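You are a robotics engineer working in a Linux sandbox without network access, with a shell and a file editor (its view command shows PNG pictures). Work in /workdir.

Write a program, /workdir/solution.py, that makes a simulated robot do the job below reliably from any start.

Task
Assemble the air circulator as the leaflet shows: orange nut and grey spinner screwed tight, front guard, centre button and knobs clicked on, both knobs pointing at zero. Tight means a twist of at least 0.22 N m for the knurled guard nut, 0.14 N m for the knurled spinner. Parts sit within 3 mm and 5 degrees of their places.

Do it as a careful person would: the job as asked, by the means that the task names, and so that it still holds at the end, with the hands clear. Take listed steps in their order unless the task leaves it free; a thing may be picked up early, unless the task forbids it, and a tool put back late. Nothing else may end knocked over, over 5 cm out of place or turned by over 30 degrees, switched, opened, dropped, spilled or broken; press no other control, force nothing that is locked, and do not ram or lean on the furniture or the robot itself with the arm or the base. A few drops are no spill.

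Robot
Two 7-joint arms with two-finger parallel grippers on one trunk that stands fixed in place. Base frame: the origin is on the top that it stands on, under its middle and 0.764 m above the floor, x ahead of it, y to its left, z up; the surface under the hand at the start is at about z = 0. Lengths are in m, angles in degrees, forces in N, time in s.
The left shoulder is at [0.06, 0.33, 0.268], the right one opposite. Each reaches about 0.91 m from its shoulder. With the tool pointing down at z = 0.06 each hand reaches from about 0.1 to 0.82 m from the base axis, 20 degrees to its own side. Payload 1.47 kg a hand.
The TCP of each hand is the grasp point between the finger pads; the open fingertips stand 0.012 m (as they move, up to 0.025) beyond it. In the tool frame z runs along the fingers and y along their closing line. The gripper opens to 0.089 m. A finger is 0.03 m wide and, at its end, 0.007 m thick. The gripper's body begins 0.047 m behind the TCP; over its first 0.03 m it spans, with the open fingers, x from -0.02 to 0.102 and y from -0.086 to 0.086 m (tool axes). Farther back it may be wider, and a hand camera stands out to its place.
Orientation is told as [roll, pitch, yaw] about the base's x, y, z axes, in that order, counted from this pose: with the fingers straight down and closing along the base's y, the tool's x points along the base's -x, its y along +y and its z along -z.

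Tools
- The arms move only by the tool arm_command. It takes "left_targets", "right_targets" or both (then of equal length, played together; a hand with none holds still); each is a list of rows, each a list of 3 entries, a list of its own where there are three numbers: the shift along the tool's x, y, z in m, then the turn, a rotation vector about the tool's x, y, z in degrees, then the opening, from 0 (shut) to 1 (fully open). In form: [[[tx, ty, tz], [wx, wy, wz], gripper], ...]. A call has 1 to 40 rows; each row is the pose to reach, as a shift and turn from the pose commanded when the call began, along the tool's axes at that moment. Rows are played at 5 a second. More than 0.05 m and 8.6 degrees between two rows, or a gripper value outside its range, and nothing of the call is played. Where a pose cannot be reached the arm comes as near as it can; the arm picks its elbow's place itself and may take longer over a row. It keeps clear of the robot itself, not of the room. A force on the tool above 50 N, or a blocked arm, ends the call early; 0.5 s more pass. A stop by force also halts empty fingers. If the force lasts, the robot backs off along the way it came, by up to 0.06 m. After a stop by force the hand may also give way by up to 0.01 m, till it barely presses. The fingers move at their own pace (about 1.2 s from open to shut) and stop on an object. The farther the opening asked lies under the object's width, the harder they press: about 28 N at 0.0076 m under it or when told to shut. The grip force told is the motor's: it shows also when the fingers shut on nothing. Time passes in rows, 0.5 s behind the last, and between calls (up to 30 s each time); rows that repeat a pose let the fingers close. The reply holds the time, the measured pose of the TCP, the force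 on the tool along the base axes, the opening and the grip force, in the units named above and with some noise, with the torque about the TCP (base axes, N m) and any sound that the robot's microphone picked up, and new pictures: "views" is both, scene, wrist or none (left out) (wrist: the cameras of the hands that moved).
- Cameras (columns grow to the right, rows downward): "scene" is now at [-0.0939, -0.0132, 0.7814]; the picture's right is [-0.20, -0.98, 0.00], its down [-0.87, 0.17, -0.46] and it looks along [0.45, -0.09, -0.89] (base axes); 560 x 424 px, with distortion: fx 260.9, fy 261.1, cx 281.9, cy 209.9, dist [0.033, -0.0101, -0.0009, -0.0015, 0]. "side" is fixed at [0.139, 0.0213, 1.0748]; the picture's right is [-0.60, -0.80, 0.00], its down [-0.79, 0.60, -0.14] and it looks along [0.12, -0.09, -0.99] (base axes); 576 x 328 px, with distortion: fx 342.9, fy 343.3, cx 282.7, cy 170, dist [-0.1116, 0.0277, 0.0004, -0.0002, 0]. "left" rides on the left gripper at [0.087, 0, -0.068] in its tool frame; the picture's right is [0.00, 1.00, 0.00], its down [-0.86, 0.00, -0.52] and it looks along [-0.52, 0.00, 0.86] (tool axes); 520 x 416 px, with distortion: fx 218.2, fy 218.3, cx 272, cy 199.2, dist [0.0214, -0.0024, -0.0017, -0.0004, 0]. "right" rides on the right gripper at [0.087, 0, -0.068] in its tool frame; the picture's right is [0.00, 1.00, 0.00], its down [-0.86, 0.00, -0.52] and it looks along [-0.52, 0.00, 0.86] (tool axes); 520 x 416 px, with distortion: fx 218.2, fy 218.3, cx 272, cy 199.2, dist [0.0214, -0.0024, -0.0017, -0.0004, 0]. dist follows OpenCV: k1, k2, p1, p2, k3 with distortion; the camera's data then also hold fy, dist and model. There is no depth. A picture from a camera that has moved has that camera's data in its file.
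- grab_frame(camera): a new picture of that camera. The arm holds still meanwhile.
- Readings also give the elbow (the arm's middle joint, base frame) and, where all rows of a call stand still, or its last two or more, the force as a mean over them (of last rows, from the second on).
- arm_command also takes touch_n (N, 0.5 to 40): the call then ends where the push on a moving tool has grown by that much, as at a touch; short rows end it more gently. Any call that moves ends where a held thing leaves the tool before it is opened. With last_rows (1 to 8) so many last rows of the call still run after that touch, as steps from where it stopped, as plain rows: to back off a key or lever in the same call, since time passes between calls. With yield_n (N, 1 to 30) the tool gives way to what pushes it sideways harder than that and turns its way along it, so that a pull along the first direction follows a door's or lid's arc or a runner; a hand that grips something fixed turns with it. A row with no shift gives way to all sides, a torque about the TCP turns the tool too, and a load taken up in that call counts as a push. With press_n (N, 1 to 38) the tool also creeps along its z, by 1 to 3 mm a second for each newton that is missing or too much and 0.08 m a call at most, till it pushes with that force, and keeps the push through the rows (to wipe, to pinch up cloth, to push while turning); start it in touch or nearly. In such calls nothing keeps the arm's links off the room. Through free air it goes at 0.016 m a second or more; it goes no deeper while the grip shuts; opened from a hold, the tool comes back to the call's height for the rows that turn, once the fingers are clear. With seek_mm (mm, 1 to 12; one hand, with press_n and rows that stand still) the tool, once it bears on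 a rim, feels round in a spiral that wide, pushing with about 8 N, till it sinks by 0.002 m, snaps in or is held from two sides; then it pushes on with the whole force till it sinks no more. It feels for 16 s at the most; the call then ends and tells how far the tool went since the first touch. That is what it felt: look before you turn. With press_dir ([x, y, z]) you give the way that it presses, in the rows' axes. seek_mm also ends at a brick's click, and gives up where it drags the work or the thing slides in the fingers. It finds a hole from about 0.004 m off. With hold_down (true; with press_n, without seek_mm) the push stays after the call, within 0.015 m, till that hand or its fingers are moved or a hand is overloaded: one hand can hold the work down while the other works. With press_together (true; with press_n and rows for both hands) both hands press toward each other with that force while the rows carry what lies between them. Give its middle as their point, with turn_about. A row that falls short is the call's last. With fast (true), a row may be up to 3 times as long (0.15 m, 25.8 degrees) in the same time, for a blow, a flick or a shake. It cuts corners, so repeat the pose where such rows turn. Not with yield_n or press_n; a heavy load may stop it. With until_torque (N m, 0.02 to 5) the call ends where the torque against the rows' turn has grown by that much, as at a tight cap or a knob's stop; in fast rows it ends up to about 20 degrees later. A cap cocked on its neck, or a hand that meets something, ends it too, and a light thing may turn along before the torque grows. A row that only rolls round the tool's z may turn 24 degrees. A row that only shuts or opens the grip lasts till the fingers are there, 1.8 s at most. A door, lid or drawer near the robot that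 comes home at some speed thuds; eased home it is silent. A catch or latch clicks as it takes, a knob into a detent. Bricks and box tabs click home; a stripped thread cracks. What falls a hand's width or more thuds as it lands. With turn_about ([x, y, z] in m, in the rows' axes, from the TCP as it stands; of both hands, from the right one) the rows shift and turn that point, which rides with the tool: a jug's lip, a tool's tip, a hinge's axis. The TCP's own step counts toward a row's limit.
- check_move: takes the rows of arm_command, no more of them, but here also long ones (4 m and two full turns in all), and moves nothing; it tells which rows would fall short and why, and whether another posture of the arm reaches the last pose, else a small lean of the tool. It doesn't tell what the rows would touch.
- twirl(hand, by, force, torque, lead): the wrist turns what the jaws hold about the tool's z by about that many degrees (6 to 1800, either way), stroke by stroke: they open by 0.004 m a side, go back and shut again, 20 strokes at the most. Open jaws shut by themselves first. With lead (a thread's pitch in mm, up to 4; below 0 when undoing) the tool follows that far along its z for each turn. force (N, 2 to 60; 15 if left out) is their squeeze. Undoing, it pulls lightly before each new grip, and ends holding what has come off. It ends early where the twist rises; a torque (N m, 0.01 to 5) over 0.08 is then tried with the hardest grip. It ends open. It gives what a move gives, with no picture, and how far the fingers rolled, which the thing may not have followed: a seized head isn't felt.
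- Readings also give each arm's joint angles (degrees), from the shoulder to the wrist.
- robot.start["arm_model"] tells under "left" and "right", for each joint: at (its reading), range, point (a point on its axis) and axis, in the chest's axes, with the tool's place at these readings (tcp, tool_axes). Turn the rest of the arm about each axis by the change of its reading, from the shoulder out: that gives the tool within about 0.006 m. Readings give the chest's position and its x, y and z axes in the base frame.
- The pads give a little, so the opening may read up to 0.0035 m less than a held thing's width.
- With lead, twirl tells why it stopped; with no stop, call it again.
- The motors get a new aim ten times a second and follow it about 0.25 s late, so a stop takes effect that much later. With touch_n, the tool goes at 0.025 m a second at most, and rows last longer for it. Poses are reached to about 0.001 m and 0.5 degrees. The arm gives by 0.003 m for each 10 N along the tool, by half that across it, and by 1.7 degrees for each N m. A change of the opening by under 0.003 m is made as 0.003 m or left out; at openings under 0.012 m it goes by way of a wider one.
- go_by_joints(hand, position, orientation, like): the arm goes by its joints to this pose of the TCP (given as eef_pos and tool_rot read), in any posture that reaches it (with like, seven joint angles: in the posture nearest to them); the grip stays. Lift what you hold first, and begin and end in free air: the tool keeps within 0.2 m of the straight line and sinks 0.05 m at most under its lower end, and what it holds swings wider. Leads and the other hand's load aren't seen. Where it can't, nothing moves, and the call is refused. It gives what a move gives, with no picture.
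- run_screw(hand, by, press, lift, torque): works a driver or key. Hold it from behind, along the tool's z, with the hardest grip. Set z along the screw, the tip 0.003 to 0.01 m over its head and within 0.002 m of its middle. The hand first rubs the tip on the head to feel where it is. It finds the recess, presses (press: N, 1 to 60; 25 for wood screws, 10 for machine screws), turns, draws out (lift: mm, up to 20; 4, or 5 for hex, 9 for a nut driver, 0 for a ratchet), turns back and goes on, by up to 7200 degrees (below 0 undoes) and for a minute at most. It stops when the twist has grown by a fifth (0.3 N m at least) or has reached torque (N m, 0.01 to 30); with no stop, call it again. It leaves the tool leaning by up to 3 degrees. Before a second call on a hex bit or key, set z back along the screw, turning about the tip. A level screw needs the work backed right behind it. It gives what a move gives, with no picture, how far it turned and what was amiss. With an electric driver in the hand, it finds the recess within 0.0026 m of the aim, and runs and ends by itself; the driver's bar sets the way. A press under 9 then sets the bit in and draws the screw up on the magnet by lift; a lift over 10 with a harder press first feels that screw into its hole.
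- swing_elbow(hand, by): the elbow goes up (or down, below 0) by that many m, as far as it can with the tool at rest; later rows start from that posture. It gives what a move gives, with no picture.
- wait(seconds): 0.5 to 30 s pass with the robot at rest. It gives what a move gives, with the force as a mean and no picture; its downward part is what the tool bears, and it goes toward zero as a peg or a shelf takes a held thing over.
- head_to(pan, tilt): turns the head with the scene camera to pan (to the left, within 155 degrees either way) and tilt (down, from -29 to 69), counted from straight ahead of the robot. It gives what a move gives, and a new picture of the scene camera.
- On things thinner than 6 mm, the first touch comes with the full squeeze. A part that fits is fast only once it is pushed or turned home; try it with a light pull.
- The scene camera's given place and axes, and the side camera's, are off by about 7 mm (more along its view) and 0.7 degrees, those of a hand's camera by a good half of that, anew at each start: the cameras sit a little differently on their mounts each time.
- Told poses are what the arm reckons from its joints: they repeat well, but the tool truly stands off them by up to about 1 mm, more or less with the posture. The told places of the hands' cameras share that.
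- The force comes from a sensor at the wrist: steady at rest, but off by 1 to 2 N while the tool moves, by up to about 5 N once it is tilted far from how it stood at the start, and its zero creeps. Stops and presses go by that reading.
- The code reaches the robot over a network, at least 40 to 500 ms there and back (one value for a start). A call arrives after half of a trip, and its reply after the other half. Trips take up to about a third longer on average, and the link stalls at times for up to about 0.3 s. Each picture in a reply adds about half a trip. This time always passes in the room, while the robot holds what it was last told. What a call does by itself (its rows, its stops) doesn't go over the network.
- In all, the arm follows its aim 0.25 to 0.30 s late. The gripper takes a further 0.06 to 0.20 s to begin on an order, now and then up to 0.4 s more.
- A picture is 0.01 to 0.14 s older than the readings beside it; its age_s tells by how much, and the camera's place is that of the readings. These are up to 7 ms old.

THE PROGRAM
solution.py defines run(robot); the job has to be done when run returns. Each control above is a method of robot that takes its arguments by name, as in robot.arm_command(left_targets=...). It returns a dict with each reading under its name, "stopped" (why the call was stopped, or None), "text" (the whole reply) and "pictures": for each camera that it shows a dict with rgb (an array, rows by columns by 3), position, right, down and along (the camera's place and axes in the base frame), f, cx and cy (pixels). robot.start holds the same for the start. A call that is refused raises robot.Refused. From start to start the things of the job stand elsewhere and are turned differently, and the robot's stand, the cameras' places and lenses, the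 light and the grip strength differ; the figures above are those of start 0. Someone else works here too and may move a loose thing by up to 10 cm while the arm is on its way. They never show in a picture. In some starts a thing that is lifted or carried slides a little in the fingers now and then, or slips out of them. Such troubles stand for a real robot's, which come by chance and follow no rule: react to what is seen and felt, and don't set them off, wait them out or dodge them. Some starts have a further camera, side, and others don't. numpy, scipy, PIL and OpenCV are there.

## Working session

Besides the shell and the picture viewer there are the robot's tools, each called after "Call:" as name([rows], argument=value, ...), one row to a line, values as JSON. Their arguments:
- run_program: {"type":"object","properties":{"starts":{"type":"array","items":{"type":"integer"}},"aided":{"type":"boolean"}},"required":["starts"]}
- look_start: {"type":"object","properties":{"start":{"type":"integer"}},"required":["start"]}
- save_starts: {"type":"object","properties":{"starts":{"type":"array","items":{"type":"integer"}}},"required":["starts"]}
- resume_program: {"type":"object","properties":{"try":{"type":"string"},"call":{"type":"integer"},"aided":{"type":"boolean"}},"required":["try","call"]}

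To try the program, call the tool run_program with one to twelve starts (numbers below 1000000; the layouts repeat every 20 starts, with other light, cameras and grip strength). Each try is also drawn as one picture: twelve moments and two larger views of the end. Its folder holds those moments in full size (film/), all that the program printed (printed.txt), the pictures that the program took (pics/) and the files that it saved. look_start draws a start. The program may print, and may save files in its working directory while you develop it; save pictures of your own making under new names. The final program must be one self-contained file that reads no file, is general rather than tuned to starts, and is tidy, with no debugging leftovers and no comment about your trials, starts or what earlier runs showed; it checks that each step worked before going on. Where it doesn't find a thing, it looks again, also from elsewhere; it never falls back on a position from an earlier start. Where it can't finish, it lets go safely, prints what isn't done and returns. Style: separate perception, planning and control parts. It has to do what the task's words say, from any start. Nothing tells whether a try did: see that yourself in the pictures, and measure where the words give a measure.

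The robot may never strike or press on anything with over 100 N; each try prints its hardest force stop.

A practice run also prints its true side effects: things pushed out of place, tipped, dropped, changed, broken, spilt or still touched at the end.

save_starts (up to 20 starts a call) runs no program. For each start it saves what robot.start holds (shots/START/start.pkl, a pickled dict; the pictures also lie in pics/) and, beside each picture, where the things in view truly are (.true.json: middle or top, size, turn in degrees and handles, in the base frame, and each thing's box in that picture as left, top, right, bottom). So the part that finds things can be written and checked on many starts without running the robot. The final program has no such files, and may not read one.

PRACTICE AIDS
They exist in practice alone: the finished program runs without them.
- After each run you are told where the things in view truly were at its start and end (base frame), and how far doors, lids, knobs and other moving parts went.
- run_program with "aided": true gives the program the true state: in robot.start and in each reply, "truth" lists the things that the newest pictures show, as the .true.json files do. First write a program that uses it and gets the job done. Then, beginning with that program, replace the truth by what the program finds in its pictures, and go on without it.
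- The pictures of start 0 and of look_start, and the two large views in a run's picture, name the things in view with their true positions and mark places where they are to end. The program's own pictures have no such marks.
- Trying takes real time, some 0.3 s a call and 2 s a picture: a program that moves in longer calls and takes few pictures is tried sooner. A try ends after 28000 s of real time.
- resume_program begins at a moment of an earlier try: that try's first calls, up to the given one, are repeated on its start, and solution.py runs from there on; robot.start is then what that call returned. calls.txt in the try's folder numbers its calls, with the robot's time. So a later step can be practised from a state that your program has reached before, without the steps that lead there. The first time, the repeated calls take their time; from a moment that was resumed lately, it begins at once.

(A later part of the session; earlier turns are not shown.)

```bash
cd /workdir && ls && cat mk.sh && wc -l src/*.py && cat src/00* src/10_geometry.py src/15_gripper.py src/20_kit.py 2>/dev/null
```

```text
__pycache__
ctl0.py
data
data_cal.pkl
dev
e1.py
e2.py
final.py
geo.py
kin.py
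lg.sh
lib0.py
mk.sh
mont.py
pics
runs
shots
solution.py
src
start0
t1.py
tl.sh
truth.py
v
cat src/*.py > final.py; if [ "$1" = final ]; then cp final.py solution.py; else cat final.py dev/hooks.py > solution.py; fi; python -m py_compile solution.py && wc -l final.py
   67 src/10_geometry.py
   40 src/15_gripper.py
  121 src/20_kit.py
   79 src/30_view.py
  120 src/31_search.py
   98 src/32_fit.py
   81 src/40_kinematics.py
   95 src/42_scene.py
  181 src/44_planner.py
  157 src/50_hand.py
  127 src/52_workplace.py
  199 src/60_job.py
 1365 total
"""Assembles the air circulator: knobs, rear guard, nut, rotor, spinner, front guard, button.

The file has five parts: the kit's dimensions, perception, planning, control and the job itself.
Lengths are in metres, angles in degrees, forces in newtons; places are in the robot's base frame.
"""
from contextlib import suppress
from dataclasses import dataclass, replace
from functools import cached_property

import cv2
import numpy as np
from scipy import ndimage
from scipy.optimize import least_squares
from scipy.spatial.transform import Rotation

UP = np.array([0.0, 0.0, 1.0])
FINGERS_DOWN = np.diag([-1.0, 1.0, -1.0])   # the tool's axes at roll = pitch = yaw = 0


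def wrap(angle):
    return (angle + 180.0) % 360.0 - 180.0


def unit(angle):
    """The level unit vector with this bearing."""
    return np.array([np.cos(np.radians(angle)), np.sin(np.radians(angle)), 0.0])


def bearing(vector):
    return float(np.degrees(np.arctan2(vector[1], vector[0])))


def level_distance(a, b):
    return float(np.hypot(a[0] - b[0], a[1] - b[1]))


def at_height(point, z):
    return np.array([point[0], point[1], z], float)


def about_z(angle):
    return Rotation.from_euler("z", angle, degrees=True).as_matrix()


@dataclass(frozen=True)
class Pose:
    """A tool pose with a level closing line.

    heading is the bearing of the camera's side of the tool; lean tips the wrist toward that side.
    """
    position: np.ndarray
    heading: float
    lean: float = 0.0

    @cached_property
    def axes(self):
        tipped = Rotation.from_euler("y", -self.lean, degrees=True).as_matrix()
        return about_z(self.heading + 180.0) @ FINGERS_DOWN @ tipped

    def shifted(self, shift):
        return replace(self, position=self.position + shift)

    def at(self, z):
        return replace(self, position=at_height(self.position, z))

    def backed(self, distance):
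        return self.shifted(-distance * self.axes[:, 2])


# The gripper, in the tool frame.

FULL_OPENING = 0.089


def fingertip(opening):
    """How far the fingertips stand beyond the TCP; they swing on an arc as they shut."""
    return 0.055 * np.sqrt(1.0 - ((opening / 2 - 0.009) / 0.055) ** 2) - 0.030


# Blocks that enclose it, each as two end faces (z, x from, x to, y from, y to).
BODY_BLOCKS = [((-0.047, -0.022, 0.022, -0.046, 0.046), (-0.075, -0.038, 0.038, -0.050, 0.050)),
               ((-0.075, -0.038, 0.038, -0.050, 0.050), (-0.170, -0.042, 0.042, -0.050, 0.050)),
               ((-0.047, 0.030, 0.102, -0.015, 0.015), (-0.090, 0.030, 0.102, -0.020, 0.020))]


def finger_blocks(opening):
    """The blocks of the palm and the fingers, which are those that the hand's camera sees."""
    inner, tip = opening / 2, fingertip(opening)
    blocks = BODY_BLOCKS[:1]
    for side in (-1, 1):
        faces = [(z, -half, half, side * inner, side * (inner + thick)) for z, half, thick in
                 ((tip, 0.015, 0.007), (tip - 0.030, 0.016, 0.013), (tip - 0.050, 0.017, 0.040),
                  (-0.060, 0.017, 0.042))]
        blocks += zip(faces, faces[1:])
    return blocks


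def block_points(block, spacing=1.0):
    """Points on the skin of a block."""
    def steps(start, end):
        return np.linspace(start, end, int(abs(np.subtract(end, start)).max() / spacing) + 2)

    points = []
    for layer, (z, x0, x1, y0, y1) in enumerate(steps(*block)):
        points += [(x, y, z) for x in steps(x0, x1) for y in steps(y0, y1)
                   if layer == 0 or x in (x0, x1) or y in (y0, y1)]
    return np.array(points)


# ---------------------------------------------------------------------------------------------
# The kit. Each part's frame has its origin at the middle of its foot; the stand's lies under the
# shaft, with x pointing from the knobs to the motor, which is the way to the dials' zero.
# ---------------------------------------------------------------------------------------------

@dataclass(frozen=True)
class Outline:
    """A convex edge of a part; the channel is higher inside it (sense 1) or outside (sense -1)."""
    points: np.ndarray
    channel: str
    contrast: float
    sense: float = 1.0
    hole: bool = False
    cover: np.ndarray = None    # corners of a body that may hide it

    def shifted(self, shift):
        return replace(self, points=self.points + shift)


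@dataclass(frozen=True)
class Band:
    """A ring round a part's axis, and the shares of a colour there that count as none and as all."""
    colour: str
    z: float
    radii: tuple
    shares: tuple = (0.3, 1.0)


@dataclass(frozen=True, eq=False)
class Part:
    name: str
    body: tuple              # cylinders (radius, bottom, top, perhaps a bore) that enclose it
    bands: tuple
    outlines: tuple
    width: float = 0.0       # between the fingers
    opening: float = 0.0     # of the fingers as they come down
    tips: float = 0.0        # height of the fingertips over the foot in the grip
    rim_grip: float = 0.0    # from the axis to the grip, if it is taken by its wall
    meets: float = 0.0       # height of its foot over the stand's where the two can first touch,
    rests: float = 0.0       # where it rests when put on loosely,
    seat: float = 0.0        # and where it is home
    click_top: float = 0.0   # for a push fit: height of the face to push on
    grip_push: float = 17.0  # and the hardest push that the grip on it bears
    lead: float = 0.0        # for a thread: its pitch in mm
    twist: float = 0.0       # and the torque to tighten it with, in N m

    @property
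    def radius(self):
        return max(cylinder[0] for cylinder in self.body)

    @property
    def height(self):
        return max(cylinder[2] for cylinder in self.body)

    def hull(self):
        return np.vstack([rings((radius, bottom), (radius, top))[::4] for radius, bottom, top, *_ in self.body])


def rings(*profile):
    return np.array([r * unit(angle) + z * UP for r, z in profile for angle in range(0, 360, 5)])


def plate(back, front, side, corner, heights):
    centres = [(front - corner, side - corner), (back + corner, side - corner),
               (back + corner, corner - side), (front - corner, corner - side)]
    return np.array([at_height(centre, z) + corner * unit(90 * quarter + angle) for z in heights
                     for quarter, centre in enumerate(centres) for angle in range(0, 91, 10)])


BOARD_TOP, BOARD_HALF = 0.009, np.array([0.17, 0.38])
STAND_BACK, STAND_FRONT, STAND_SIDE, STAND_DECK = -0.1312, 0.055, 0.064, 0.028
PINS = (np.array([-0.1071, 0.0311, 0.0]), np.array([-0.1071, -0.0311, 0.0]))

STAND = Part(
    "stand", ((0.042, 0.0, 0.090), (0.0165, 0.090, 0.108), (0.005, 0.108, 0.146)),
    (Band("white", 0.107, (0.006, 0.014), (0.2, 0.9)), Band("teal", 0.09, (0.026, 0.036), (0.4, 1.0))),
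    (Outline(plate(STAND_BACK, STAND_FRONT, STAND_SIDE, 0.023, (0.0238, 0.0128)), "cool", 0.08),
     Outline(rings((0.016, 0.1063), (0.0163, 0.090)), "red", 0.08)))
KNOB = Part(
    "knob", ((0.0135, 0.0, 0.017),),
    (Band("white", 0.016, (0.0, 0.011)), Band("wood", 0.012, (0.020, 0.026))),
    (Outline(rings((0.0134, 0.0155), (0.0115, 0.017)), "pale", 0.15),),
    width=0.0265, opening=0.050, tips=0.0025, meets=0.036, rests=0.0297, seat=0.0285, click_top=0.017)
REAR_GUARD = Part(
    "rear guard", ((0.060, 0.0, 0.003), (0.072, 0.003, 0.015, 0.055), (0.0835, 0.015, 0.046, 0.074)),
    (Band("white", 0.003, (0.020, 0.031)), Band("wood", 0.0, (0.0, 0.012), (0.1, 0.8)),
     Band("white", 0.046, (0.078, 0.084), (0.1, 0.8)), Band("wood", 0.01, (0.040, 0.070), (0.05, 0.4))),
    (Outline(rings((0.0175, 0.003)), "pale", 0.15, -1, True), Outline(rings((0.0337, 0.003)), "pale", 0.15),
     Outline(rings((0.0828, 0.046)), "pale", 0.15)),
    width=0.0053, opening=0.030, tips=0.035, rim_grip=0.081, meets=0.146, rests=0.090, seat=0.090)
NUT = Part(
    "guard nut", ((0.026, 0.0, 0.012),),
    (Band("orange", 0.012, (0.018, 0.025), (0.2, 1.0)), Band("orange", 0.012, (0.0, 0.010), (0.8, 0.0)),
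     Band("orange", 0.012, (0.034, 0.040), (0.6, 0.0))),
    (Outline(rings((0.026, 0.012)), "warm", 0.04), Outline(rings((0.0168, 0.012)), "warm", 0.04, -1, True)),
    width=0.052, opening=0.072, tips=0.002, meets=0.146, rests=0.100, seat=0.093, lead=1.2, twist=0.29)
ROTOR = Part(
    "rotor", ((0.067, 0.0, 0.019), (0.020, 0.0, 0.026)),
    (Band("blue", 0.026, (0.007, 0.019), (0.2, 1.0)), Band("blue", 0.015, (0.030, 0.055), (0.2, 0.7)),
     Band("blue", 0.015, (0.070, 0.082), (0.4, 0.0))),
    (Outline(rings((0.004, 0.026)), "pale", 0.15, -1, True), Outline(rings((0.0197, 0.026)), "pale", 0.08)),
    width=0.040, opening=0.060, tips=0.020, meets=0.146, rests=0.109, seat=0.109)
SPINNER = Part(
    "spinner", ((0.015, 0.0, 0.020),),
    (Band("dark", 0.015, (0.0, 0.011)), Band("wood", 0.010, (0.022, 0.028))),
    (Outline(rings((0.015, 0.001), (0.0151, 0.012), (0.011, 0.0172), (0.005, 0.0195)), "red", 0.04, -1),),
    width=0.0297, opening=0.055, tips=0.0055, meets=0.146, rests=0.140, seat=0.135, lead=1.0, twist=0.19)
FRONT_GUARD = Part(
    "front guard", ((0.0885, 0.0, 0.037), (0.024, 0.0, 0.048), (0.005, 0.0, 0.058)),
    (Band("white", 0.048, (0.0, 0.021)), Band("teal", 0.008, (0.080, 0.088), (0.05, 0.7)),
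     Band("wood", 0.03, (0.045, 0.070), (0.05, 0.35))),
    (Outline(rings((0.0239, 0.0475)), "pale", 0.1), Outline(rings((0.0877, 0.001), (0.0877, 0.011)), "warm", 0.04, -1)),
    width=0.048, opening=0.064, tips=0.038, meets=0.137, rests=0.130, seat=0.129, click_top=0.058,
    grip_push=38.0)
BUTTON = Part(
    "centre button", ((0.019, 0.0, 0.015),),
    (Band("orange", 0.011, (0.0, 0.015)), Band("orange", 0.011, (0.026, 0.032), (0.5, 0.0))),
    (Outline(rings((0.0191, 0.0098), (0.011, 0.0135)), "warm", 0.04),),
    width=0.0375, opening=0.060, tips=0.0025, meets=0.187, rests=0.1795, seat=0.178, click_top=0.015)
```

```bash
cd /workdir && cat src/30_view.py src/31_search.py src/32_fit.py
```

```text
# ---------------------------------------------------------------------------------------------
# Perception
# ---------------------------------------------------------------------------------------------

def ramp(values, low, high):
    return np.clip((values - low) / (high - low), 0.0, 1.0)


class View:
    """A picture with its camera; colours are taken relative to the wood of the kit's board."""

    def __init__(self, picture, mount=np.zeros(6), wood=None):
        self.picture = picture
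        self.rgb = picture["rgb"].astype(np.float32) + 1.0
        self.told_axes = Rotation.from_matrix(
            np.array([picture["right"], picture["down"], picture["along"]]).T).as_matrix()
        self.remount(mount)
        self.wood = self.wood_colour(wood)
        self.clear = np.ones(self.rgb.shape[:2], np.float32)
        self.maps = {}

    def remount(self, mount):
        """Corrects the told place of the camera by a shift and a turn along its own axes."""
        self.origin = np.array(self.picture["position"]) + self.told_axes @ mount[:3]
        self.axes = self.told_axes @ Rotation.from_rotvec(mount[3:]).as_matrix()

    def wood_colour(self, known):
        pixels = cv2.blur(self.rgb, (3, 3))[::3, ::3].reshape(-1, 3)
        tint = np.log(pixels[:, [0, 2]] / pixels[:, [1]])
        woody = (np.abs(tint - (0.22, -0.45)) < (0.2, 0.22)).all(1) & (pixels[:, 1] > 40)
        if woody.mean() < 0.02:
            return np.array([130.0, 105.0, 70.0], np.float32) if known is None else known
        for _ in range(2):
            woody = (np.abs(tint - np.median(tint[woody], 0)) < 0.07).all(1) & (pixels[:, 1] > 40)
        return np.median(pixels[woody], 0)

    def hide(self, points):
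        """Marks what lies behind the convex body with these corners as unseen."""
        corners = cv2.convexHull(self.project(points).round().astype(np.int32))
        cv2.fillConvexPoly(self.clear, corners, 0.0)
        cv2.polylines(self.clear, [corners], True, 0.0, 7)

    def project(self, points):
        local = (points - self.origin) @ self.axes
        depth = np.maximum(local[..., 2], 1e-3)
        x, y = np.clip(local[..., 0] / depth, -2, 2), np.clip(local[..., 1] / depth, -2, 2)
        k1, k2, p1, p2, k3 = self.picture["dist"]
        r2 = x * x + y * y
        scale = 1 + r2 * (k1 + r2 * (k2 + r2 * k3))
        column = x * scale + 2 * p1 * x * y + p2 * (r2 + 2 * x * x)
        row = y * scale + p1 * (r2 + 2 * y * y) + 2 * p2 * x * y
        return np.stack([self.picture["f"] * column + self.picture["cx"],
                         self.picture["fy"] * row + self.picture["cy"]], -1)

    def pixel_size(self, point):
        return float((point - self.origin) @ self.axes[:, 2]) / self.picture["f"]

    def map(self, name):
        """A colour class (0 to 1), or a contrast that is linear in the colours."""
        if not self.maps:
            red, green, blue = np.moveaxis(cv2.GaussianBlur(self.rgb, (0, 0), 0.6) / self.wood, 2, 0)
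            u, v, light = np.log(red / green) + 0.22, np.log(blue / green) - 0.33, np.log(green)
            grey = ramp(np.hypot(u, v), 0.24, 0.14)
            self.maps = {
                "wood": ramp(np.hypot(u - 0.22, v + 0.33), 0.24, 0.14),
                "teal": ramp(u, -0.15, -0.3) * ramp(v, 0.3, 0.18),
                "blue": ramp(v, 0.12, 0.25) * ramp(u, 0.1, 0.0),
                "orange": ramp(u + 0.3 * v, 0.2, 0.3) * ramp(v, -0.03, -0.12),
                "white": grey * ramp(light, -0.05, 0.2),
                "dark": grey * ramp(light, 0.15, -0.1),
                "red": red, "light": green, "pale": blue, "cool": blue - red, "warm": red - green,
                "grey": blue / (red + 0.15),
            }
        return self.maps[name]

    def sample(self, image, pixels, outside=0.0):
        return ndimage.map_coordinates(image, [pixels[..., 1], pixels[..., 0]], order=1, cval=outside)


@dataclass(frozen=True)
class Place:
    """Where a thing is: the middle of its foot, its bearing, and its tilt toward that bearing."""
    position: np.ndarray
    yaw: float = 0.0
    tilt: float = 0.0
    quality: float = 0.0    # how well it was seen, 0 to 1

    @cached_property
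    def axes(self):
        return Rotation.from_euler("yz", [self.tilt, self.yaw], degrees=True).as_matrix()

    def to_base(self, points):
        return self.position + points @ self.axes.T

    def to_local(self, points):
        return (points - self.position) @ self.axes

    def moved(self, change):
        """Shifted along its own axes, then turned and tilted."""
        return Place(self.to_base(change[:3]), self.yaw + change[3], self.tilt + change[4])


@dataclass(frozen=True)
class Area:
    """A level rectangle."""
    place: Place
    half: np.ndarray

    def grown(self, margin):
        return replace(self, half=self.half + margin)

    def grid(self, cell):
        x, y = (np.arange(-half, half + cell / 2, cell) for half in self.half)
        return self.place.to_base(np.stack(np.meshgrid(x, y, [0.0], indexing="ij"), -1)[:, :, 0])

    def inset(self, points):
        """How far inside the border the points lie."""
        return np.min(self.half - np.abs(self.place.to_local(points)[..., :2]), -1)


def around(point, half):
    return Area(Place(np.asarray(point, float)), np.array([half, half]))


def find_board(views):
    """The kit's board, as the largest patch of its wood on the table; its x points away from the robot."""
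    cell = 0.004
    grid = Area(Place(np.array([0.42, 0.0, BOARD_TOP])), np.array([0.40, 0.85])).grid(cell)
    wood = np.max([view.sample(view.map("wood") * view.clear, view.project(grid)) for view in views], 0)
    patches, count = ndimage.label(ndimage.binary_opening(wood > 0.5, iterations=2))
    if count == 0:
        return None
    largest = patches == np.argmax(np.bincount(patches[patches > 0]))
    middle, size, yaw = cv2.minAreaRect(grid[largest][:, :2].astype(np.float32))
    if size[0] > size[1]:
        size, yaw = size[::-1], yaw + 90.0
    if min(size) < 0.2:
        return None
    return Area(Place(at_height(middle, BOARD_TOP), wrap(2 * yaw) / 2), np.array(size) / 2)


def likeness(view, bands, grid, cell):
    """How well the colours round each point of the grid match a part standing there (0 to 1)."""
    score = np.ones(grid.shape[:2])
    for band in bands:
        pixels = view.project(grid + band.z * UP)
        ticks = np.arange(-int(band.radii[1] / cell) - 1, int(band.radii[1] / cell) + 2) * cell
        radius = np.hypot(*np.meshgrid(ticks, ticks))
        ring = ramp(band.radii[1] - radius, -cell / 2, cell / 2) * ramp(radius - band.radii[0], -cell, 0.0)
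        ring = (ring / ring.sum()).astype(np.float32)
        seen, colour = (cv2.filter2D(view.sample(image, pixels), -1, ring, borderType=cv2.BORDER_CONSTANT)
                        for image in (view.clear, view.map(band.colour) * view.clear))
        score *= ramp(colour / np.maximum(seen, 0.1), *band.shares) * ramp(seen, 0.3, 0.7)
    return score ** (1.0 / len(bands))


def search(views, part, area, count=1, least=0.5):
    """The best places, at most count, for this part in an area."""
    cell = 0.002
    grid = area.grown(max(band.radii[1] for band in part.bands)).grid(cell)
    score = np.max([likeness(view, part.bands, grid, cell) for view in views], 0) * (area.inset(grid) >= 0)
    places = []
    while len(places) < count and score.max() >= least:
        peak = np.unravel_index(score.argmax(), score.shape)
        near = np.linalg.norm(grid - grid[peak], axis=2) < 1.8 * part.radius
        top = near & (score > 0.97 * score[peak])
        places.append(Place(grid[top].mean(0), quality=float(score[peak])))
        score[near] = 0.0
    return places


def stand_bearing(views, position):
    """The stand's yaw: the one that lays its foot on teal."""
    deck = np.array([(x, y, STAND_DECK) for x in np.linspace(STAND_BACK + 0.008, -0.05, 8)
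                     for y in np.linspace(0.008 - STAND_SIDE, STAND_SIDE - 0.008, 10)])
    yaws = np.arange(-180.0, 180.0, 1.5)
    points = np.array([Place(position, yaw).to_base(deck) for yaw in yaws])
    score = sum(view.sample(view.map("teal"), view.project(points)).mean(1) for view in views)
    return float(yaws[ndimage.gaussian_filter1d(score, 3.0, mode="wrap").argmax()])


def pointer_bearing(view, position):
    """The bearing of the dark line on a knob's top, or None where none shows."""
    top = position + KNOB.height * UP
    face = around(top, 0.012).grid(0.0002)
    light = view.sample(view.map("light"), view.project(face))
    radius = np.linalg.norm(face - top, axis=2)
    darkness = (1.0 - light / np.median(light[radius < 0.009])) * (radius < 0.0112)
    inner = darkness * (radius < 0.008)
    if inner.max() < 0.2:
        return None
    blobs, _ = ndimage.label(darkness > 0.45 * inner.max())
    line = blobs == blobs.flat[inner.argmax()]
    points, weights = (face[line] - top)[:, :2], darkness[line] - 0.4 * inner.max()
    outward = bearing(np.average(points, 0, weights))
    along = bearing(np.linalg.eigh(np.cov(points.T, aweights=weights))[1][:, 1])
    return outward + wrap(2 * (along - outward)) / 2


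def contour(view, outline, place, count=60):
    """Points of the thing that lie on this outline in the picture, and their outward normals."""
    pixels = view.project(place.to_base(outline.points))
    hull = cv2.convexHull(pixels.astype(np.float32), returnPoints=False)[:, 0]
    loop = np.append(hull, hull[0])
    run = np.append(0.0, np.cumsum(np.linalg.norm(np.diff(pixels[loop], axis=0), axis=1)))
    count = int(np.clip(run[-1] / 2.5, 12, 2 * count))
    stops = np.linspace(0.0, run[-1], count, endpoint=False)
    points = np.stack([np.interp(stops, run, axis) for axis in outline.points[loop].T], 1)
    pixels = view.project(place.to_base(points))
    along = np.roll(pixels, -1, 0) - np.roll(pixels, 1, 0)
    normals = along[:, ::-1] * (1, -1) / np.maximum(np.linalg.norm(along, axis=1, keepdims=True), 1e-9)
    return points, pixels, normals * np.sign(np.sum(normals * (pixels - pixels.mean(0))))


def trace(view, outline, place, reach):
    """Finds the edge near each point of an outline: the points, pixels, normals and the count looked at."""
    points, pixels, normals = contour(view, outline, place)
    offsets = np.arange(-reach - 2.0, reach + 2.01, 0.25)
    lines = pixels[:, None] + offsets[:, None] * normals[:, None]
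    seen = view.sample(view.clear, lines).min(1) > 0.99
    if outline.cover is not None:
        cover = cv2.convexHull(view.project(place.to_base(outline.cover)).astype(np.float32))
        seen &= [cv2.pointPolygonTest(cover, pixel.tolist(), True) < -3.0 for pixel in pixels]
    profiles = outline.sense * view.sample(view.map(outline.channel), lines)
    fall = -4.0 * ndimage.gaussian_filter1d(profiles, 2.0, axis=1, order=1, mode="nearest")
    peaks = (fall > np.roll(fall, 1, 1)) & (fall >= np.roll(fall, -1, 1)) & (np.abs(offsets) <= reach)
    merit = np.where(peaks, fall, 0.0) * (1.0 - 0.5 * (offsets / reach) ** 2).clip(0.0)
    best = merit.argmax(1).clip(1, len(offsets) - 2)
    before, peak, after = (fall[np.arange(len(best)), best + k] for k in (-1, 0, 1))
    shift = offsets[best] + 0.125 * (before - after) / np.minimum(before - 2 * peak + after, -1e-9)
    found = seen & (merit.max(1) > 0.0) & (peak > outline.contrast)
    return points[found], (pixels + shift[:, None] * normals)[found], normals[found], int(seen.sum())


def misses(view, place, edges):
    points, pixels, normals, _ = edges
    return np.sum(normals * (view.project(place.to_base(points)) - pixels), 1)


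def pull_in(view, outlines, place, radius):
    """Shifts a place, by up to radius, to where the outlines lie best on edges of the picture."""
    step = max(view.pixel_size(place.position), radius / 20)
    ticks = np.arange(-radius, radius + step / 2, step)
    shifts = np.stack(np.meshgrid(ticks, ticks, [0.0]), -1).reshape(-1, 3)
    score = np.zeros(len(shifts))
    for outline in outlines:
        points, _, normals = contour(view, outline, place, 24)
        pixels = view.project(place.to_base(points) + shifts[:, None])
        image = view.map(outline.channel)
        fall = outline.sense * (view.sample(image, pixels - 1.2 * normals) - view.sample(image, pixels + 1.2 * normals))
        score += np.mean(np.tanh(fall / (6 * outline.contrast)) * view.sample(view.clear, pixels), 1)
    return replace(place, position=place.position + shifts[score.argmax()])


def fit(views, outlines, place, level=0.02, height=1e-5, yaw=1e-3, tilt=1e-3, mount=None):
    """Refines a place to the edges in these views; level to tilt say how far it may be off.

    With a mount, the camera's place on the hand is refined too, and that array is changed.
    """
    free = np.hstack([level * np.ones(2), height, yaw, tilt, [] if mount is None else [0.004] * 3 + [0.007] * 3])
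    state = np.zeros(len(free))

    def apply(state):
        if mount is not None:
            mount[:] = state[5:] * free[5:]
            for view in views:
                view.remount(mount)
        return place.moved(state[:5] * free[:5])

    def errors(state):
        moved = apply(state)
        return np.concatenate([misses(view, moved, edges) for view, edges in traced] + [0.5 * state])

    if mount is not None:
        state[5:] = mount / free[5:]
    for reach in (3.0, 2.0, 1.5) if mount is None else (9.0, 6.0, 3.0, 2.0, 1.5):
        moved = apply(state)
        traced = [(view, trace(view, outline, moved, reach)) for view in views for outline in outlines]
        state = least_squares(errors, state, loss="cauchy", f_scale=0.3 * reach, max_nfev=12).x
    hits = np.sum(np.abs(errors(state)[:-len(state)]) < 0.8)
    looked = sum(edges[3] for _, edges in traced)
    return replace(apply(state), quality=float(hits / max(looked, 20)))


def recognise(view, part, area, count=1, height=1e-5):
    """Places in an area where both the colours and the outlines of this part show."""
    found = []
    for guess in search([view], part, area, count + 2, least=0.65):
        if part is STAND:
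            guess = replace(guess, yaw=stand_bearing([view], guess.position))
        place = fit([view], part.outlines, pull_in(view, part.outlines, guess, 0.008),
                    height=height, yaw=3.0 if part is STAND else 1e-3)
        if place.quality > 0.5:
            found.append(replace(place, quality=place.quality * guess.quality))
    return sorted(found, key=lambda place: -place.quality)[:count]
```

```bash
cd /workdir && cat src/40_kinematics.py src/42_scene.py src/44_planner.py
```

```text
# ---------------------------------------------------------------------------------------------
# Planning
# ---------------------------------------------------------------------------------------------

class Arm:
    """One arm's kinematics, in the posture with the elbow above the line to the tool."""

    FREE = [0, 1, 3, 4, 5, 6]
    MARGIN = np.array([10.0, 6.0, 10.0, 6.0, 25.0, 10.0, 25.0])

    def __init__(self, start, side):
        model = start["arm_model"][side]
        chest, origin = np.array(start["chest axes"]).T, np.array(start["chest position"])
        self.side = side
        self.reading = np.array(model["at"])
        self.limits = np.array(model["range"])
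        self.points = np.array(model["point"]) @ chest.T + origin
        self.hinges = np.array(model["axis"]) @ chest.T
        self.hinges /= np.linalg.norm(self.hinges, axis=1, keepdims=True)
        self.tcp = chest @ model["tcp"] + origin
        self.tool = chest @ np.array(model["tool_axes"]).T
        self.base = at_height(self.points[0], 0.0)

    def azimuth(self, point):
        return bearing(point - self.base)

    def radius(self, point):
        return level_distance(point, self.base)

    def roll(self, pose):
        """The tool's heading, counted from the direction in which the arm reaches out."""
        return wrap(pose.heading - self.azimuth(pose.position))

    def path(self, start, goal, step=0.03, turn=15.0):
        """Poses from start to goal on a way round the arm's base; the wrist stays within its range."""
        first, last = (np.array([self.azimuth(pose.position), self.radius(pose.position), pose.position[2],
                                 self.roll(pose), pose.lean]) for pose in (start, goal))
        swing, reach, rise, roll, lean = last - first
        length = np.linalg.norm([np.radians(swing) * max(first[1], last[1]), reach, rise])
        count = int(np.ceil(max(length / step, np.hypot(swing + roll, lean) / turn, 1.0)))
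        return [Pose(self.base + radius * unit(azimuth) + z * UP, azimuth + roll, lean)
                for azimuth, radius, z, roll, lean in np.linspace(first, last, count + 1)[1:]]

    def parking(self):
        azimuth = 80.0 * np.sign(self.base[1])
        return Pose(self.base + 0.36 * unit(azimuth) + 0.42 * UP, azimuth)

    def forward(self, joints):
        count = len(joints)
        turn, shift = np.tile(np.eye(3), (count, 1, 1)), np.zeros((count, 3))
        points, hinges = [], []
        for index, (point, hinge) in enumerate(zip(self.points, self.hinges)):
            points.append(turn @ point + shift)
            hinges.append(turn @ hinge)
            angles = np.radians(joints[:, index] - self.reading[index])
            step = Rotation.from_rotvec(angles[:, None] * hinge).as_matrix()
            shift = shift + np.einsum("nij,nj->ni", turn, point - step @ point)
            turn = turn @ step
        return turn @ self.tcp + shift, turn @ self.tool, np.stack(points, 1), np.stack(hinges, 1)

    def solve(self, poses):
        """Joint angles for each pose, and whether they reach it well inside the joints' ranges."""
        positions = np.array([pose.position for pose in poses])
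        axes = np.array([pose.axes for pose in poses])
        joints = np.tile([0.0, 0.0, 0.0, 110.0, 0.0, 70.0, 0.0], (len(poses), 1))
        joints[:, 0] = [np.sign(self.hinges[0, 2]) * self.azimuth(p) for p in positions]
        wrist_sense = np.sign(self.forward(joints[:1])[3][0, 6, 2])
        joints[:, 6] = [wrist_sense * self.roll(pose) for pose in poses]
        for _ in range(25):
            tcp, tool, points, hinges = self.forward(joints)
            turn = Rotation.from_matrix(axes @ tool.transpose(0, 2, 1)).as_rotvec()
            error = np.hstack([positions - tcp, 0.3 * turn])
            rates = np.concatenate([np.cross(hinges, tcp[:, None] - points), 0.3 * hinges], 2)
            rates = rates[:, self.FREE]
            normal = rates @ rates.transpose(0, 2, 1) + 1e-4 * np.eye(6)
            step = np.degrees(np.linalg.solve(normal, rates @ error[:, :, None]))[:, :, 0]
            joints[:, self.FREE] += step / np.maximum(1.0, np.abs(step).max(1, keepdims=True) / 20.0)
        inside = (joints > self.limits[:, 0] + self.MARGIN) & (joints < self.limits[:, 1] - self.MARGIN)
        return joints, inside.all(1) & (np.linalg.norm(error, axis=1) < 5e-4)


@dataclass(frozen=True)
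class Solid:
    """An upright obstacle: a rectangle widened by a radius, between two heights; it may be a tube."""
    area: Area
    radius: float
    bottom: float
    top: float
    bore: float = -1.0

    def level_gap(self, points):
        outside = np.maximum(np.abs(self.area.place.to_local(points)[..., :2]) - self.area.half, 0.0)
        return np.sqrt(outside[..., 0] ** 2 + outside[..., 1] ** 2) - self.radius

    def distance(self, points):
        gap = self.level_gap(points)
        level = np.maximum(np.maximum(gap, self.bore - self.radius - gap), 0.0)
        upright = np.maximum(np.maximum(points[..., 2] - self.top, self.bottom - points[..., 2]), 0.0)
        return np.sqrt(level ** 2 + upright ** 2)


def cylinders(part, foot):
    return [Solid(around(foot, 0.0), radius, foot[2] + bottom, foot[2] + top, *bore)
            for radius, bottom, top, *bore in part.body]


def block(place, xs, ys, top):
    middle = Place(place.to_base(np.array([np.mean(xs), np.mean(ys), 0.0])), place.yaw)
    return Solid(Area(middle, np.abs([xs[1] - xs[0], ys[1] - ys[0]]) / 2), 0.0, -1.0, place.position[2] + top)


@dataclass(eq=False)
class Item:
    """One piece of the kit: where it goes in the stand's frame, and where it lies until then."""
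    part: Part
    socket: np.ndarray
    place: Place = None
    mounted: bool = False


class Scene:
    """What is known of the workplace."""

    def __init__(self):
        self.board = None
        self.stand = None
        self.items = [Item(KNOB, pin) for pin in PINS] + [
            Item(part, np.zeros(3)) for part in (REAR_GUARD, NUT, ROTOR, SPINNER, FRONT_GUARD, BUTTON)]

    def loose(self):
        return [item for item in self.items if not item.mounted]

    def target(self, item, height):
        return self.stand.to_base(item.socket + height * UP)

    def solids(self, without=None, ahead=False):
        """The obstacles; with ahead, also the parts that will be on the stand before this item's turn."""
        solids = cylinders(STAND, self.stand.position) + [
            block(self.stand, (STAND_BACK, STAND_FRONT), (-STAND_SIDE, STAND_SIDE), STAND_DECK),
            block(self.stand, (-0.022, 0.022), (-0.058, 0.058), 0.080)]
        for item in self.items:
            if item is without:
                ahead = False
                continue
            if item.mounted or ahead:
                solids += cylinders(item.part, self.target(item, item.part.seat))
            if not item.mounted and item.place is not None:
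                solids += cylinders(item.part, item.place.position)
        return solids + self.surroundings()

    def surroundings(self):
        """Room left for what stands round the board: the leaflet behind it, tools at its ends."""
        place, (depth, length) = self.board.place, self.board.half
        behind = [block(place, (depth + gap, 1.0), (-1.5, 1.5), top)
                  for gap, top in ((0.01, 0.07), (0.05, 0.16), (0.10, 0.27))]
        beside = [block(place, (-depth, 1.0), (side * (length + gap), side * 1.5), top)
                  for gap, top in ((0.02, 0.07), (0.15, 0.24)) for side in (-1, 1)]
        return behind + beside

    def stand_outlines(self):
        """The edges that show of the stand and of what is on it, in the stand's frame."""
        plate_edge, boss_edge = STAND.outlines
        beside, stacked, cover = [plate_edge], [boss_edge], STAND.hull()
        for item in self.items:
            if item.mounted:
                seat = item.socket + item.part.seat * UP
                edges = [edge.shifted(seat) for edge in item.part.outlines if not edge.hole]
                if item.part is KNOB:
                    beside += edges
                else:
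                    stacked = [edge for edge in stacked if edge.points[:, 0].max() > item.part.radius] + edges
                    cover = np.vstack([cover, item.part.hull() + seat])
        cover = cover[cover[:, 2] > STAND_DECK]
        return [replace(edge, cover=cover) for edge in beside] + stacked


@dataclass(frozen=True)
class Grip:
    """How an upright part sits in the hand; foot runs from the TCP to its foot, x along the heading."""
    part: Part
    lean: float
    foot: np.ndarray
    turn: float = 0.0    # the part's yaw, counted from the heading

    @classmethod
    def nominal(cls, part, lean, side):
        fingers = Pose(np.zeros(3), 0.0, lean).axes @ [0.005 * np.sign(lean), 0.0, fingertip(part.width)]
        height = part.tips + 0.010 * abs(np.sin(np.radians(lean)))
        return cls(part, lean, fingers + [0.0, side * part.rim_grip, -height])

    def taken(self, pose, place):
        """The grip that comes about with the hand in this pose; the jaws centre the part between them."""
        along, _, height = about_z(-pose.heading) @ (place.position - pose.position)
        return replace(self, lean=pose.lean, foot=np.array([along, self.foot[1], height]),
                       turn=wrap(place.yaw - pose.heading))

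    def pose(self, foot, heading):
        return Pose(foot - about_z(heading) @ self.foot, heading, self.lean)

    def place(self, pose):
        return Place(pose.position + about_z(pose.heading) @ self.foot, pose.heading + self.turn)

    def points(self):
        """The part's hull, in the tool frame."""
        return (self.part.hull() + self.foot) @ Pose(np.zeros(3), 0.0, self.lean).axes


@dataclass(frozen=True)
class Plan:
    arm: Arm
    grip: Grip
    pick_heading: float
    put_heading: float
    cost: float


def hand_points(opening, grip=None):
    points = [block_points(faces, 0.016) for faces in finger_blocks(opening) + BODY_BLOCKS[1:]]
    return np.vstack(points + ([] if grip is None else [grip.points()]))


def clearance(poses, points, solids, shifts=np.zeros((1, 1, 3)), enough=0.025):
    """For each pose, and over these shifts of it, the least distance from tool points to solids."""
    cloud = np.array([pose.position + points @ pose.axes.T for pose in poses])[:, None] + shifts[:, :, None]
    cloud = cloud.reshape(len(poses), -1, 3)
    room = np.full(len(poses), enough)
    middle = cloud.mean((0, 1))
    spread = np.linalg.norm((cloud - middle)[..., :2], axis=2).max()
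    heights = cloud[..., 2].min(0)
    for solid in solids:
        if solid.level_gap(middle) < spread + enough:
            room = np.minimum(room, solid.distance(cloud[:, heights < solid.top + enough]).min(1, initial=enough))
    return room


class Planner:
    """Chooses the hand, the grip and the headings with which a part is taken and put."""

    HEADINGS = np.arange(0.0, 360.0, 10.0)
    LEANS = (0.0, 7.0, -7.0, 13.0, -13.0, 19.0, -19.0, 26.0, -26.0)
    APPROACH = np.array([0.0, 0.025, 0.06, 0.10])

    def __init__(self, arms, scene):
        self.arms, self.scene = arms, scene

    def reachable(self, arm, poses):
        other = next(other for other in self.arms if other is not arm)
        cameras = [pose.position + 0.1 * pose.axes[:, 0] for pose in poses]
        apart = [other.radius(pose.position) > 0.25 and other.radius(camera) > 0.19 and arm.radius(camera) > 0.14
                 for pose, camera in zip(poses, cameras)]
        return arm.solve(poses)[1] & apart

    def costs(self, arm, poses, opening, solids, along_tool):
        """What speaks against each pose and the way to it; infinite where it cannot be used."""
        ways = np.array([-pose.axes[:, 2] if along_tool else UP for pose in poses])
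        above = [pose.shifted(self.APPROACH[-1] * way) for pose, way in zip(poses, ways)]
        usable = np.flatnonzero(self.reachable(arm, poses + above).reshape(2, -1).all(0))
        costs = np.full(len(poses), np.inf)
        if len(usable):
            points = hand_points(opening)
            lowest = poses[0].position[2] + (points @ poses[0].axes[2]).min()
            room = clearance([poses[k] for k in usable], points, [solid for solid in solids if solid.top > lowest],
                             ways[usable, None] * self.APPROACH[:, None])
            roll = np.array([arm.roll(poses[k]) for k in usable])
            stretch = max(arm.radius(poses[0].position) - 0.5, 0.0)
            cost = 3.0 * ramp(room, 0.02, 0.0) ** 2 + 0.2 * (roll / 90.0) ** 2 + 8.0 * stretch
            costs[usable] = np.where(room > 0.003, cost, np.inf)
        return costs

    def transfer(self, item, start, goal, turn, solids, goal_solids, leans):
        """The best way to bring a part from start to goal; turn fixes how far it has to turn."""
        part, best = item.part, None
        for lean in leans:
            burden = 0.0 if lean == 0 else 0.6 + abs(lean) / 15.0
            if best is not None and best.cost <= burden:
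                break
            for arm in self.arms:
                for side in (1.0, -1.0) if part.rim_grip else (0.0,):
                    grip = Grip.nominal(part, lean, side)
                    put_headings = self.HEADINGS + (turn or 0.0)
                    picks = self.costs(arm, [grip.pose(start, h) for h in self.HEADINGS], part.opening, solids, True)
                    if np.isinf(picks).all():
                        continue
                    puts = self.costs(arm, [grip.pose(goal, h) for h in put_headings],
                                      part.width + 0.016, goal_solids, False)
                    pick, put = (picks.argmin(), puts.argmin()) if turn is None else [(picks + puts).argmin()] * 2
                    cost = burden + picks[pick] + puts[put]
                    if cost < (np.inf if best is None else best.cost):
                        best = Plan(arm, grip, self.HEADINGS[pick], put_headings[put], cost)
        return best

    def mounting(self, item, place=None):
        """The plan that takes an item from its place to the stand as it will be by its turn, or None."""
        place, part = place or item.place, item.part
        solids = self.scene.solids(item, ahead=True)
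        turn = wrap(self.scene.stand.yaw - place.yaw) if part is KNOB else None
        return self.transfer(item, place.position, self.scene.target(item, part.seat), turn, solids, solids,
                             self.LEANS[:1] if part.lead else self.LEANS)

    def free_spots(self, item, near):
        """Spots on the board with room for the part and the fingers, the handiest first."""
        part, scene = item.part, self.scene
        spots = scene.board.grown(-part.radius - 0.02).grid(0.01).reshape(-1, 3)
        room = np.min([solid.level_gap(spots) for solid in scene.solids(item, ahead=True)], 0) - part.radius
        from_bases = np.min([np.linalg.norm((spots - arm.base)[:, :2], axis=1) for arm in self.arms], 0)
        from_shaft = np.linalg.norm(spots - scene.stand.position, axis=1)
        cost = (np.linalg.norm(spots - at_height(near, BOARD_TOP), axis=1) + 0.4 * ramp(room, 0.04, 0.0)
                + 1.0 * ramp(from_bases, 0.25, 0.19) + 0.5 * ramp(from_shaft, 0.18, 0.12))
        chosen = []
        for index in np.argsort(cost):
            if room[index] > 0.008 and all(level_distance(spots[index], spot) > 0.035 for spot in chosen):
                chosen.append(spots[index])
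                if len(chosen) == 5:
                    break
        return chosen

    def relocation(self, item):
        """A plan and a spot to put an awkwardly lying item where it can be mounted from, or None."""
        solids, options = self.scene.solids(item), []
        for spot in self.free_spots(item, item.place.position):
            plan = self.transfer(item, item.place.position, spot, None, solids, solids, self.LEANS)
            if plan is None:
                continue
            onward = self.mounting(item, Place(spot, item.place.yaw + plan.put_heading - plan.pick_heading))
            options.append((10.0 if onward is None else onward.cost, plan, spot))
            if options[-1][0] < 1.2:
                break
        return min(options, key=lambda option: option[0], default=None)

    def push(self, arm, item, heading):
        """A pose, near this heading, in which the shut fingertips bear on the middle of an item's top."""
        top, solids = self.scene.target(item, item.part.rests + item.part.click_top), self.scene.solids(item)
        for lean in self.LEANS:
            lowest_edge = np.array([0.013 * np.sign(lean), 0.0, fingertip(0.0)])
            poses = [Pose(top, heading + turn, lean) for turn in self.HEADINGS]
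            poses = [pose.shifted(-pose.axes @ lowest_edge) for pose in poses]
            costs = self.costs(arm, poses, 0.0, solids, False) + np.abs(wrap(self.HEADINGS)) / 60.0
            if np.isfinite(costs.min()):
                return poses[costs.argmin()]
        return None

    def transit_height(self, poses, points, solids):
        """The lowest height of the TCP at which it passes through these poses clear of everything."""
        for z in np.arange(min(poses[0].position[2], poses[-1].position[2]), 0.42, 0.015):
            if clearance([pose.at(z) for pose in poses], points, solids).min() > 0.024:
                return z
        return 0.42

    def viewpoint(self, arm, point, roll):
        """A pose over this point, or as near to it as the arm gets upright."""
        azimuth = arm.azimuth(point)
        shifts = sorted(np.arange(-0.3, 0.31, 0.02), key=abs)
        poses = [Pose(point + shift * unit(azimuth), azimuth + roll) for shift in shifts]
        fine = self.reachable(arm, poses) & [0.22 < arm.radius(pose.position) < 0.58 for pose in poses]
        return poses[fine.argmax()]
```

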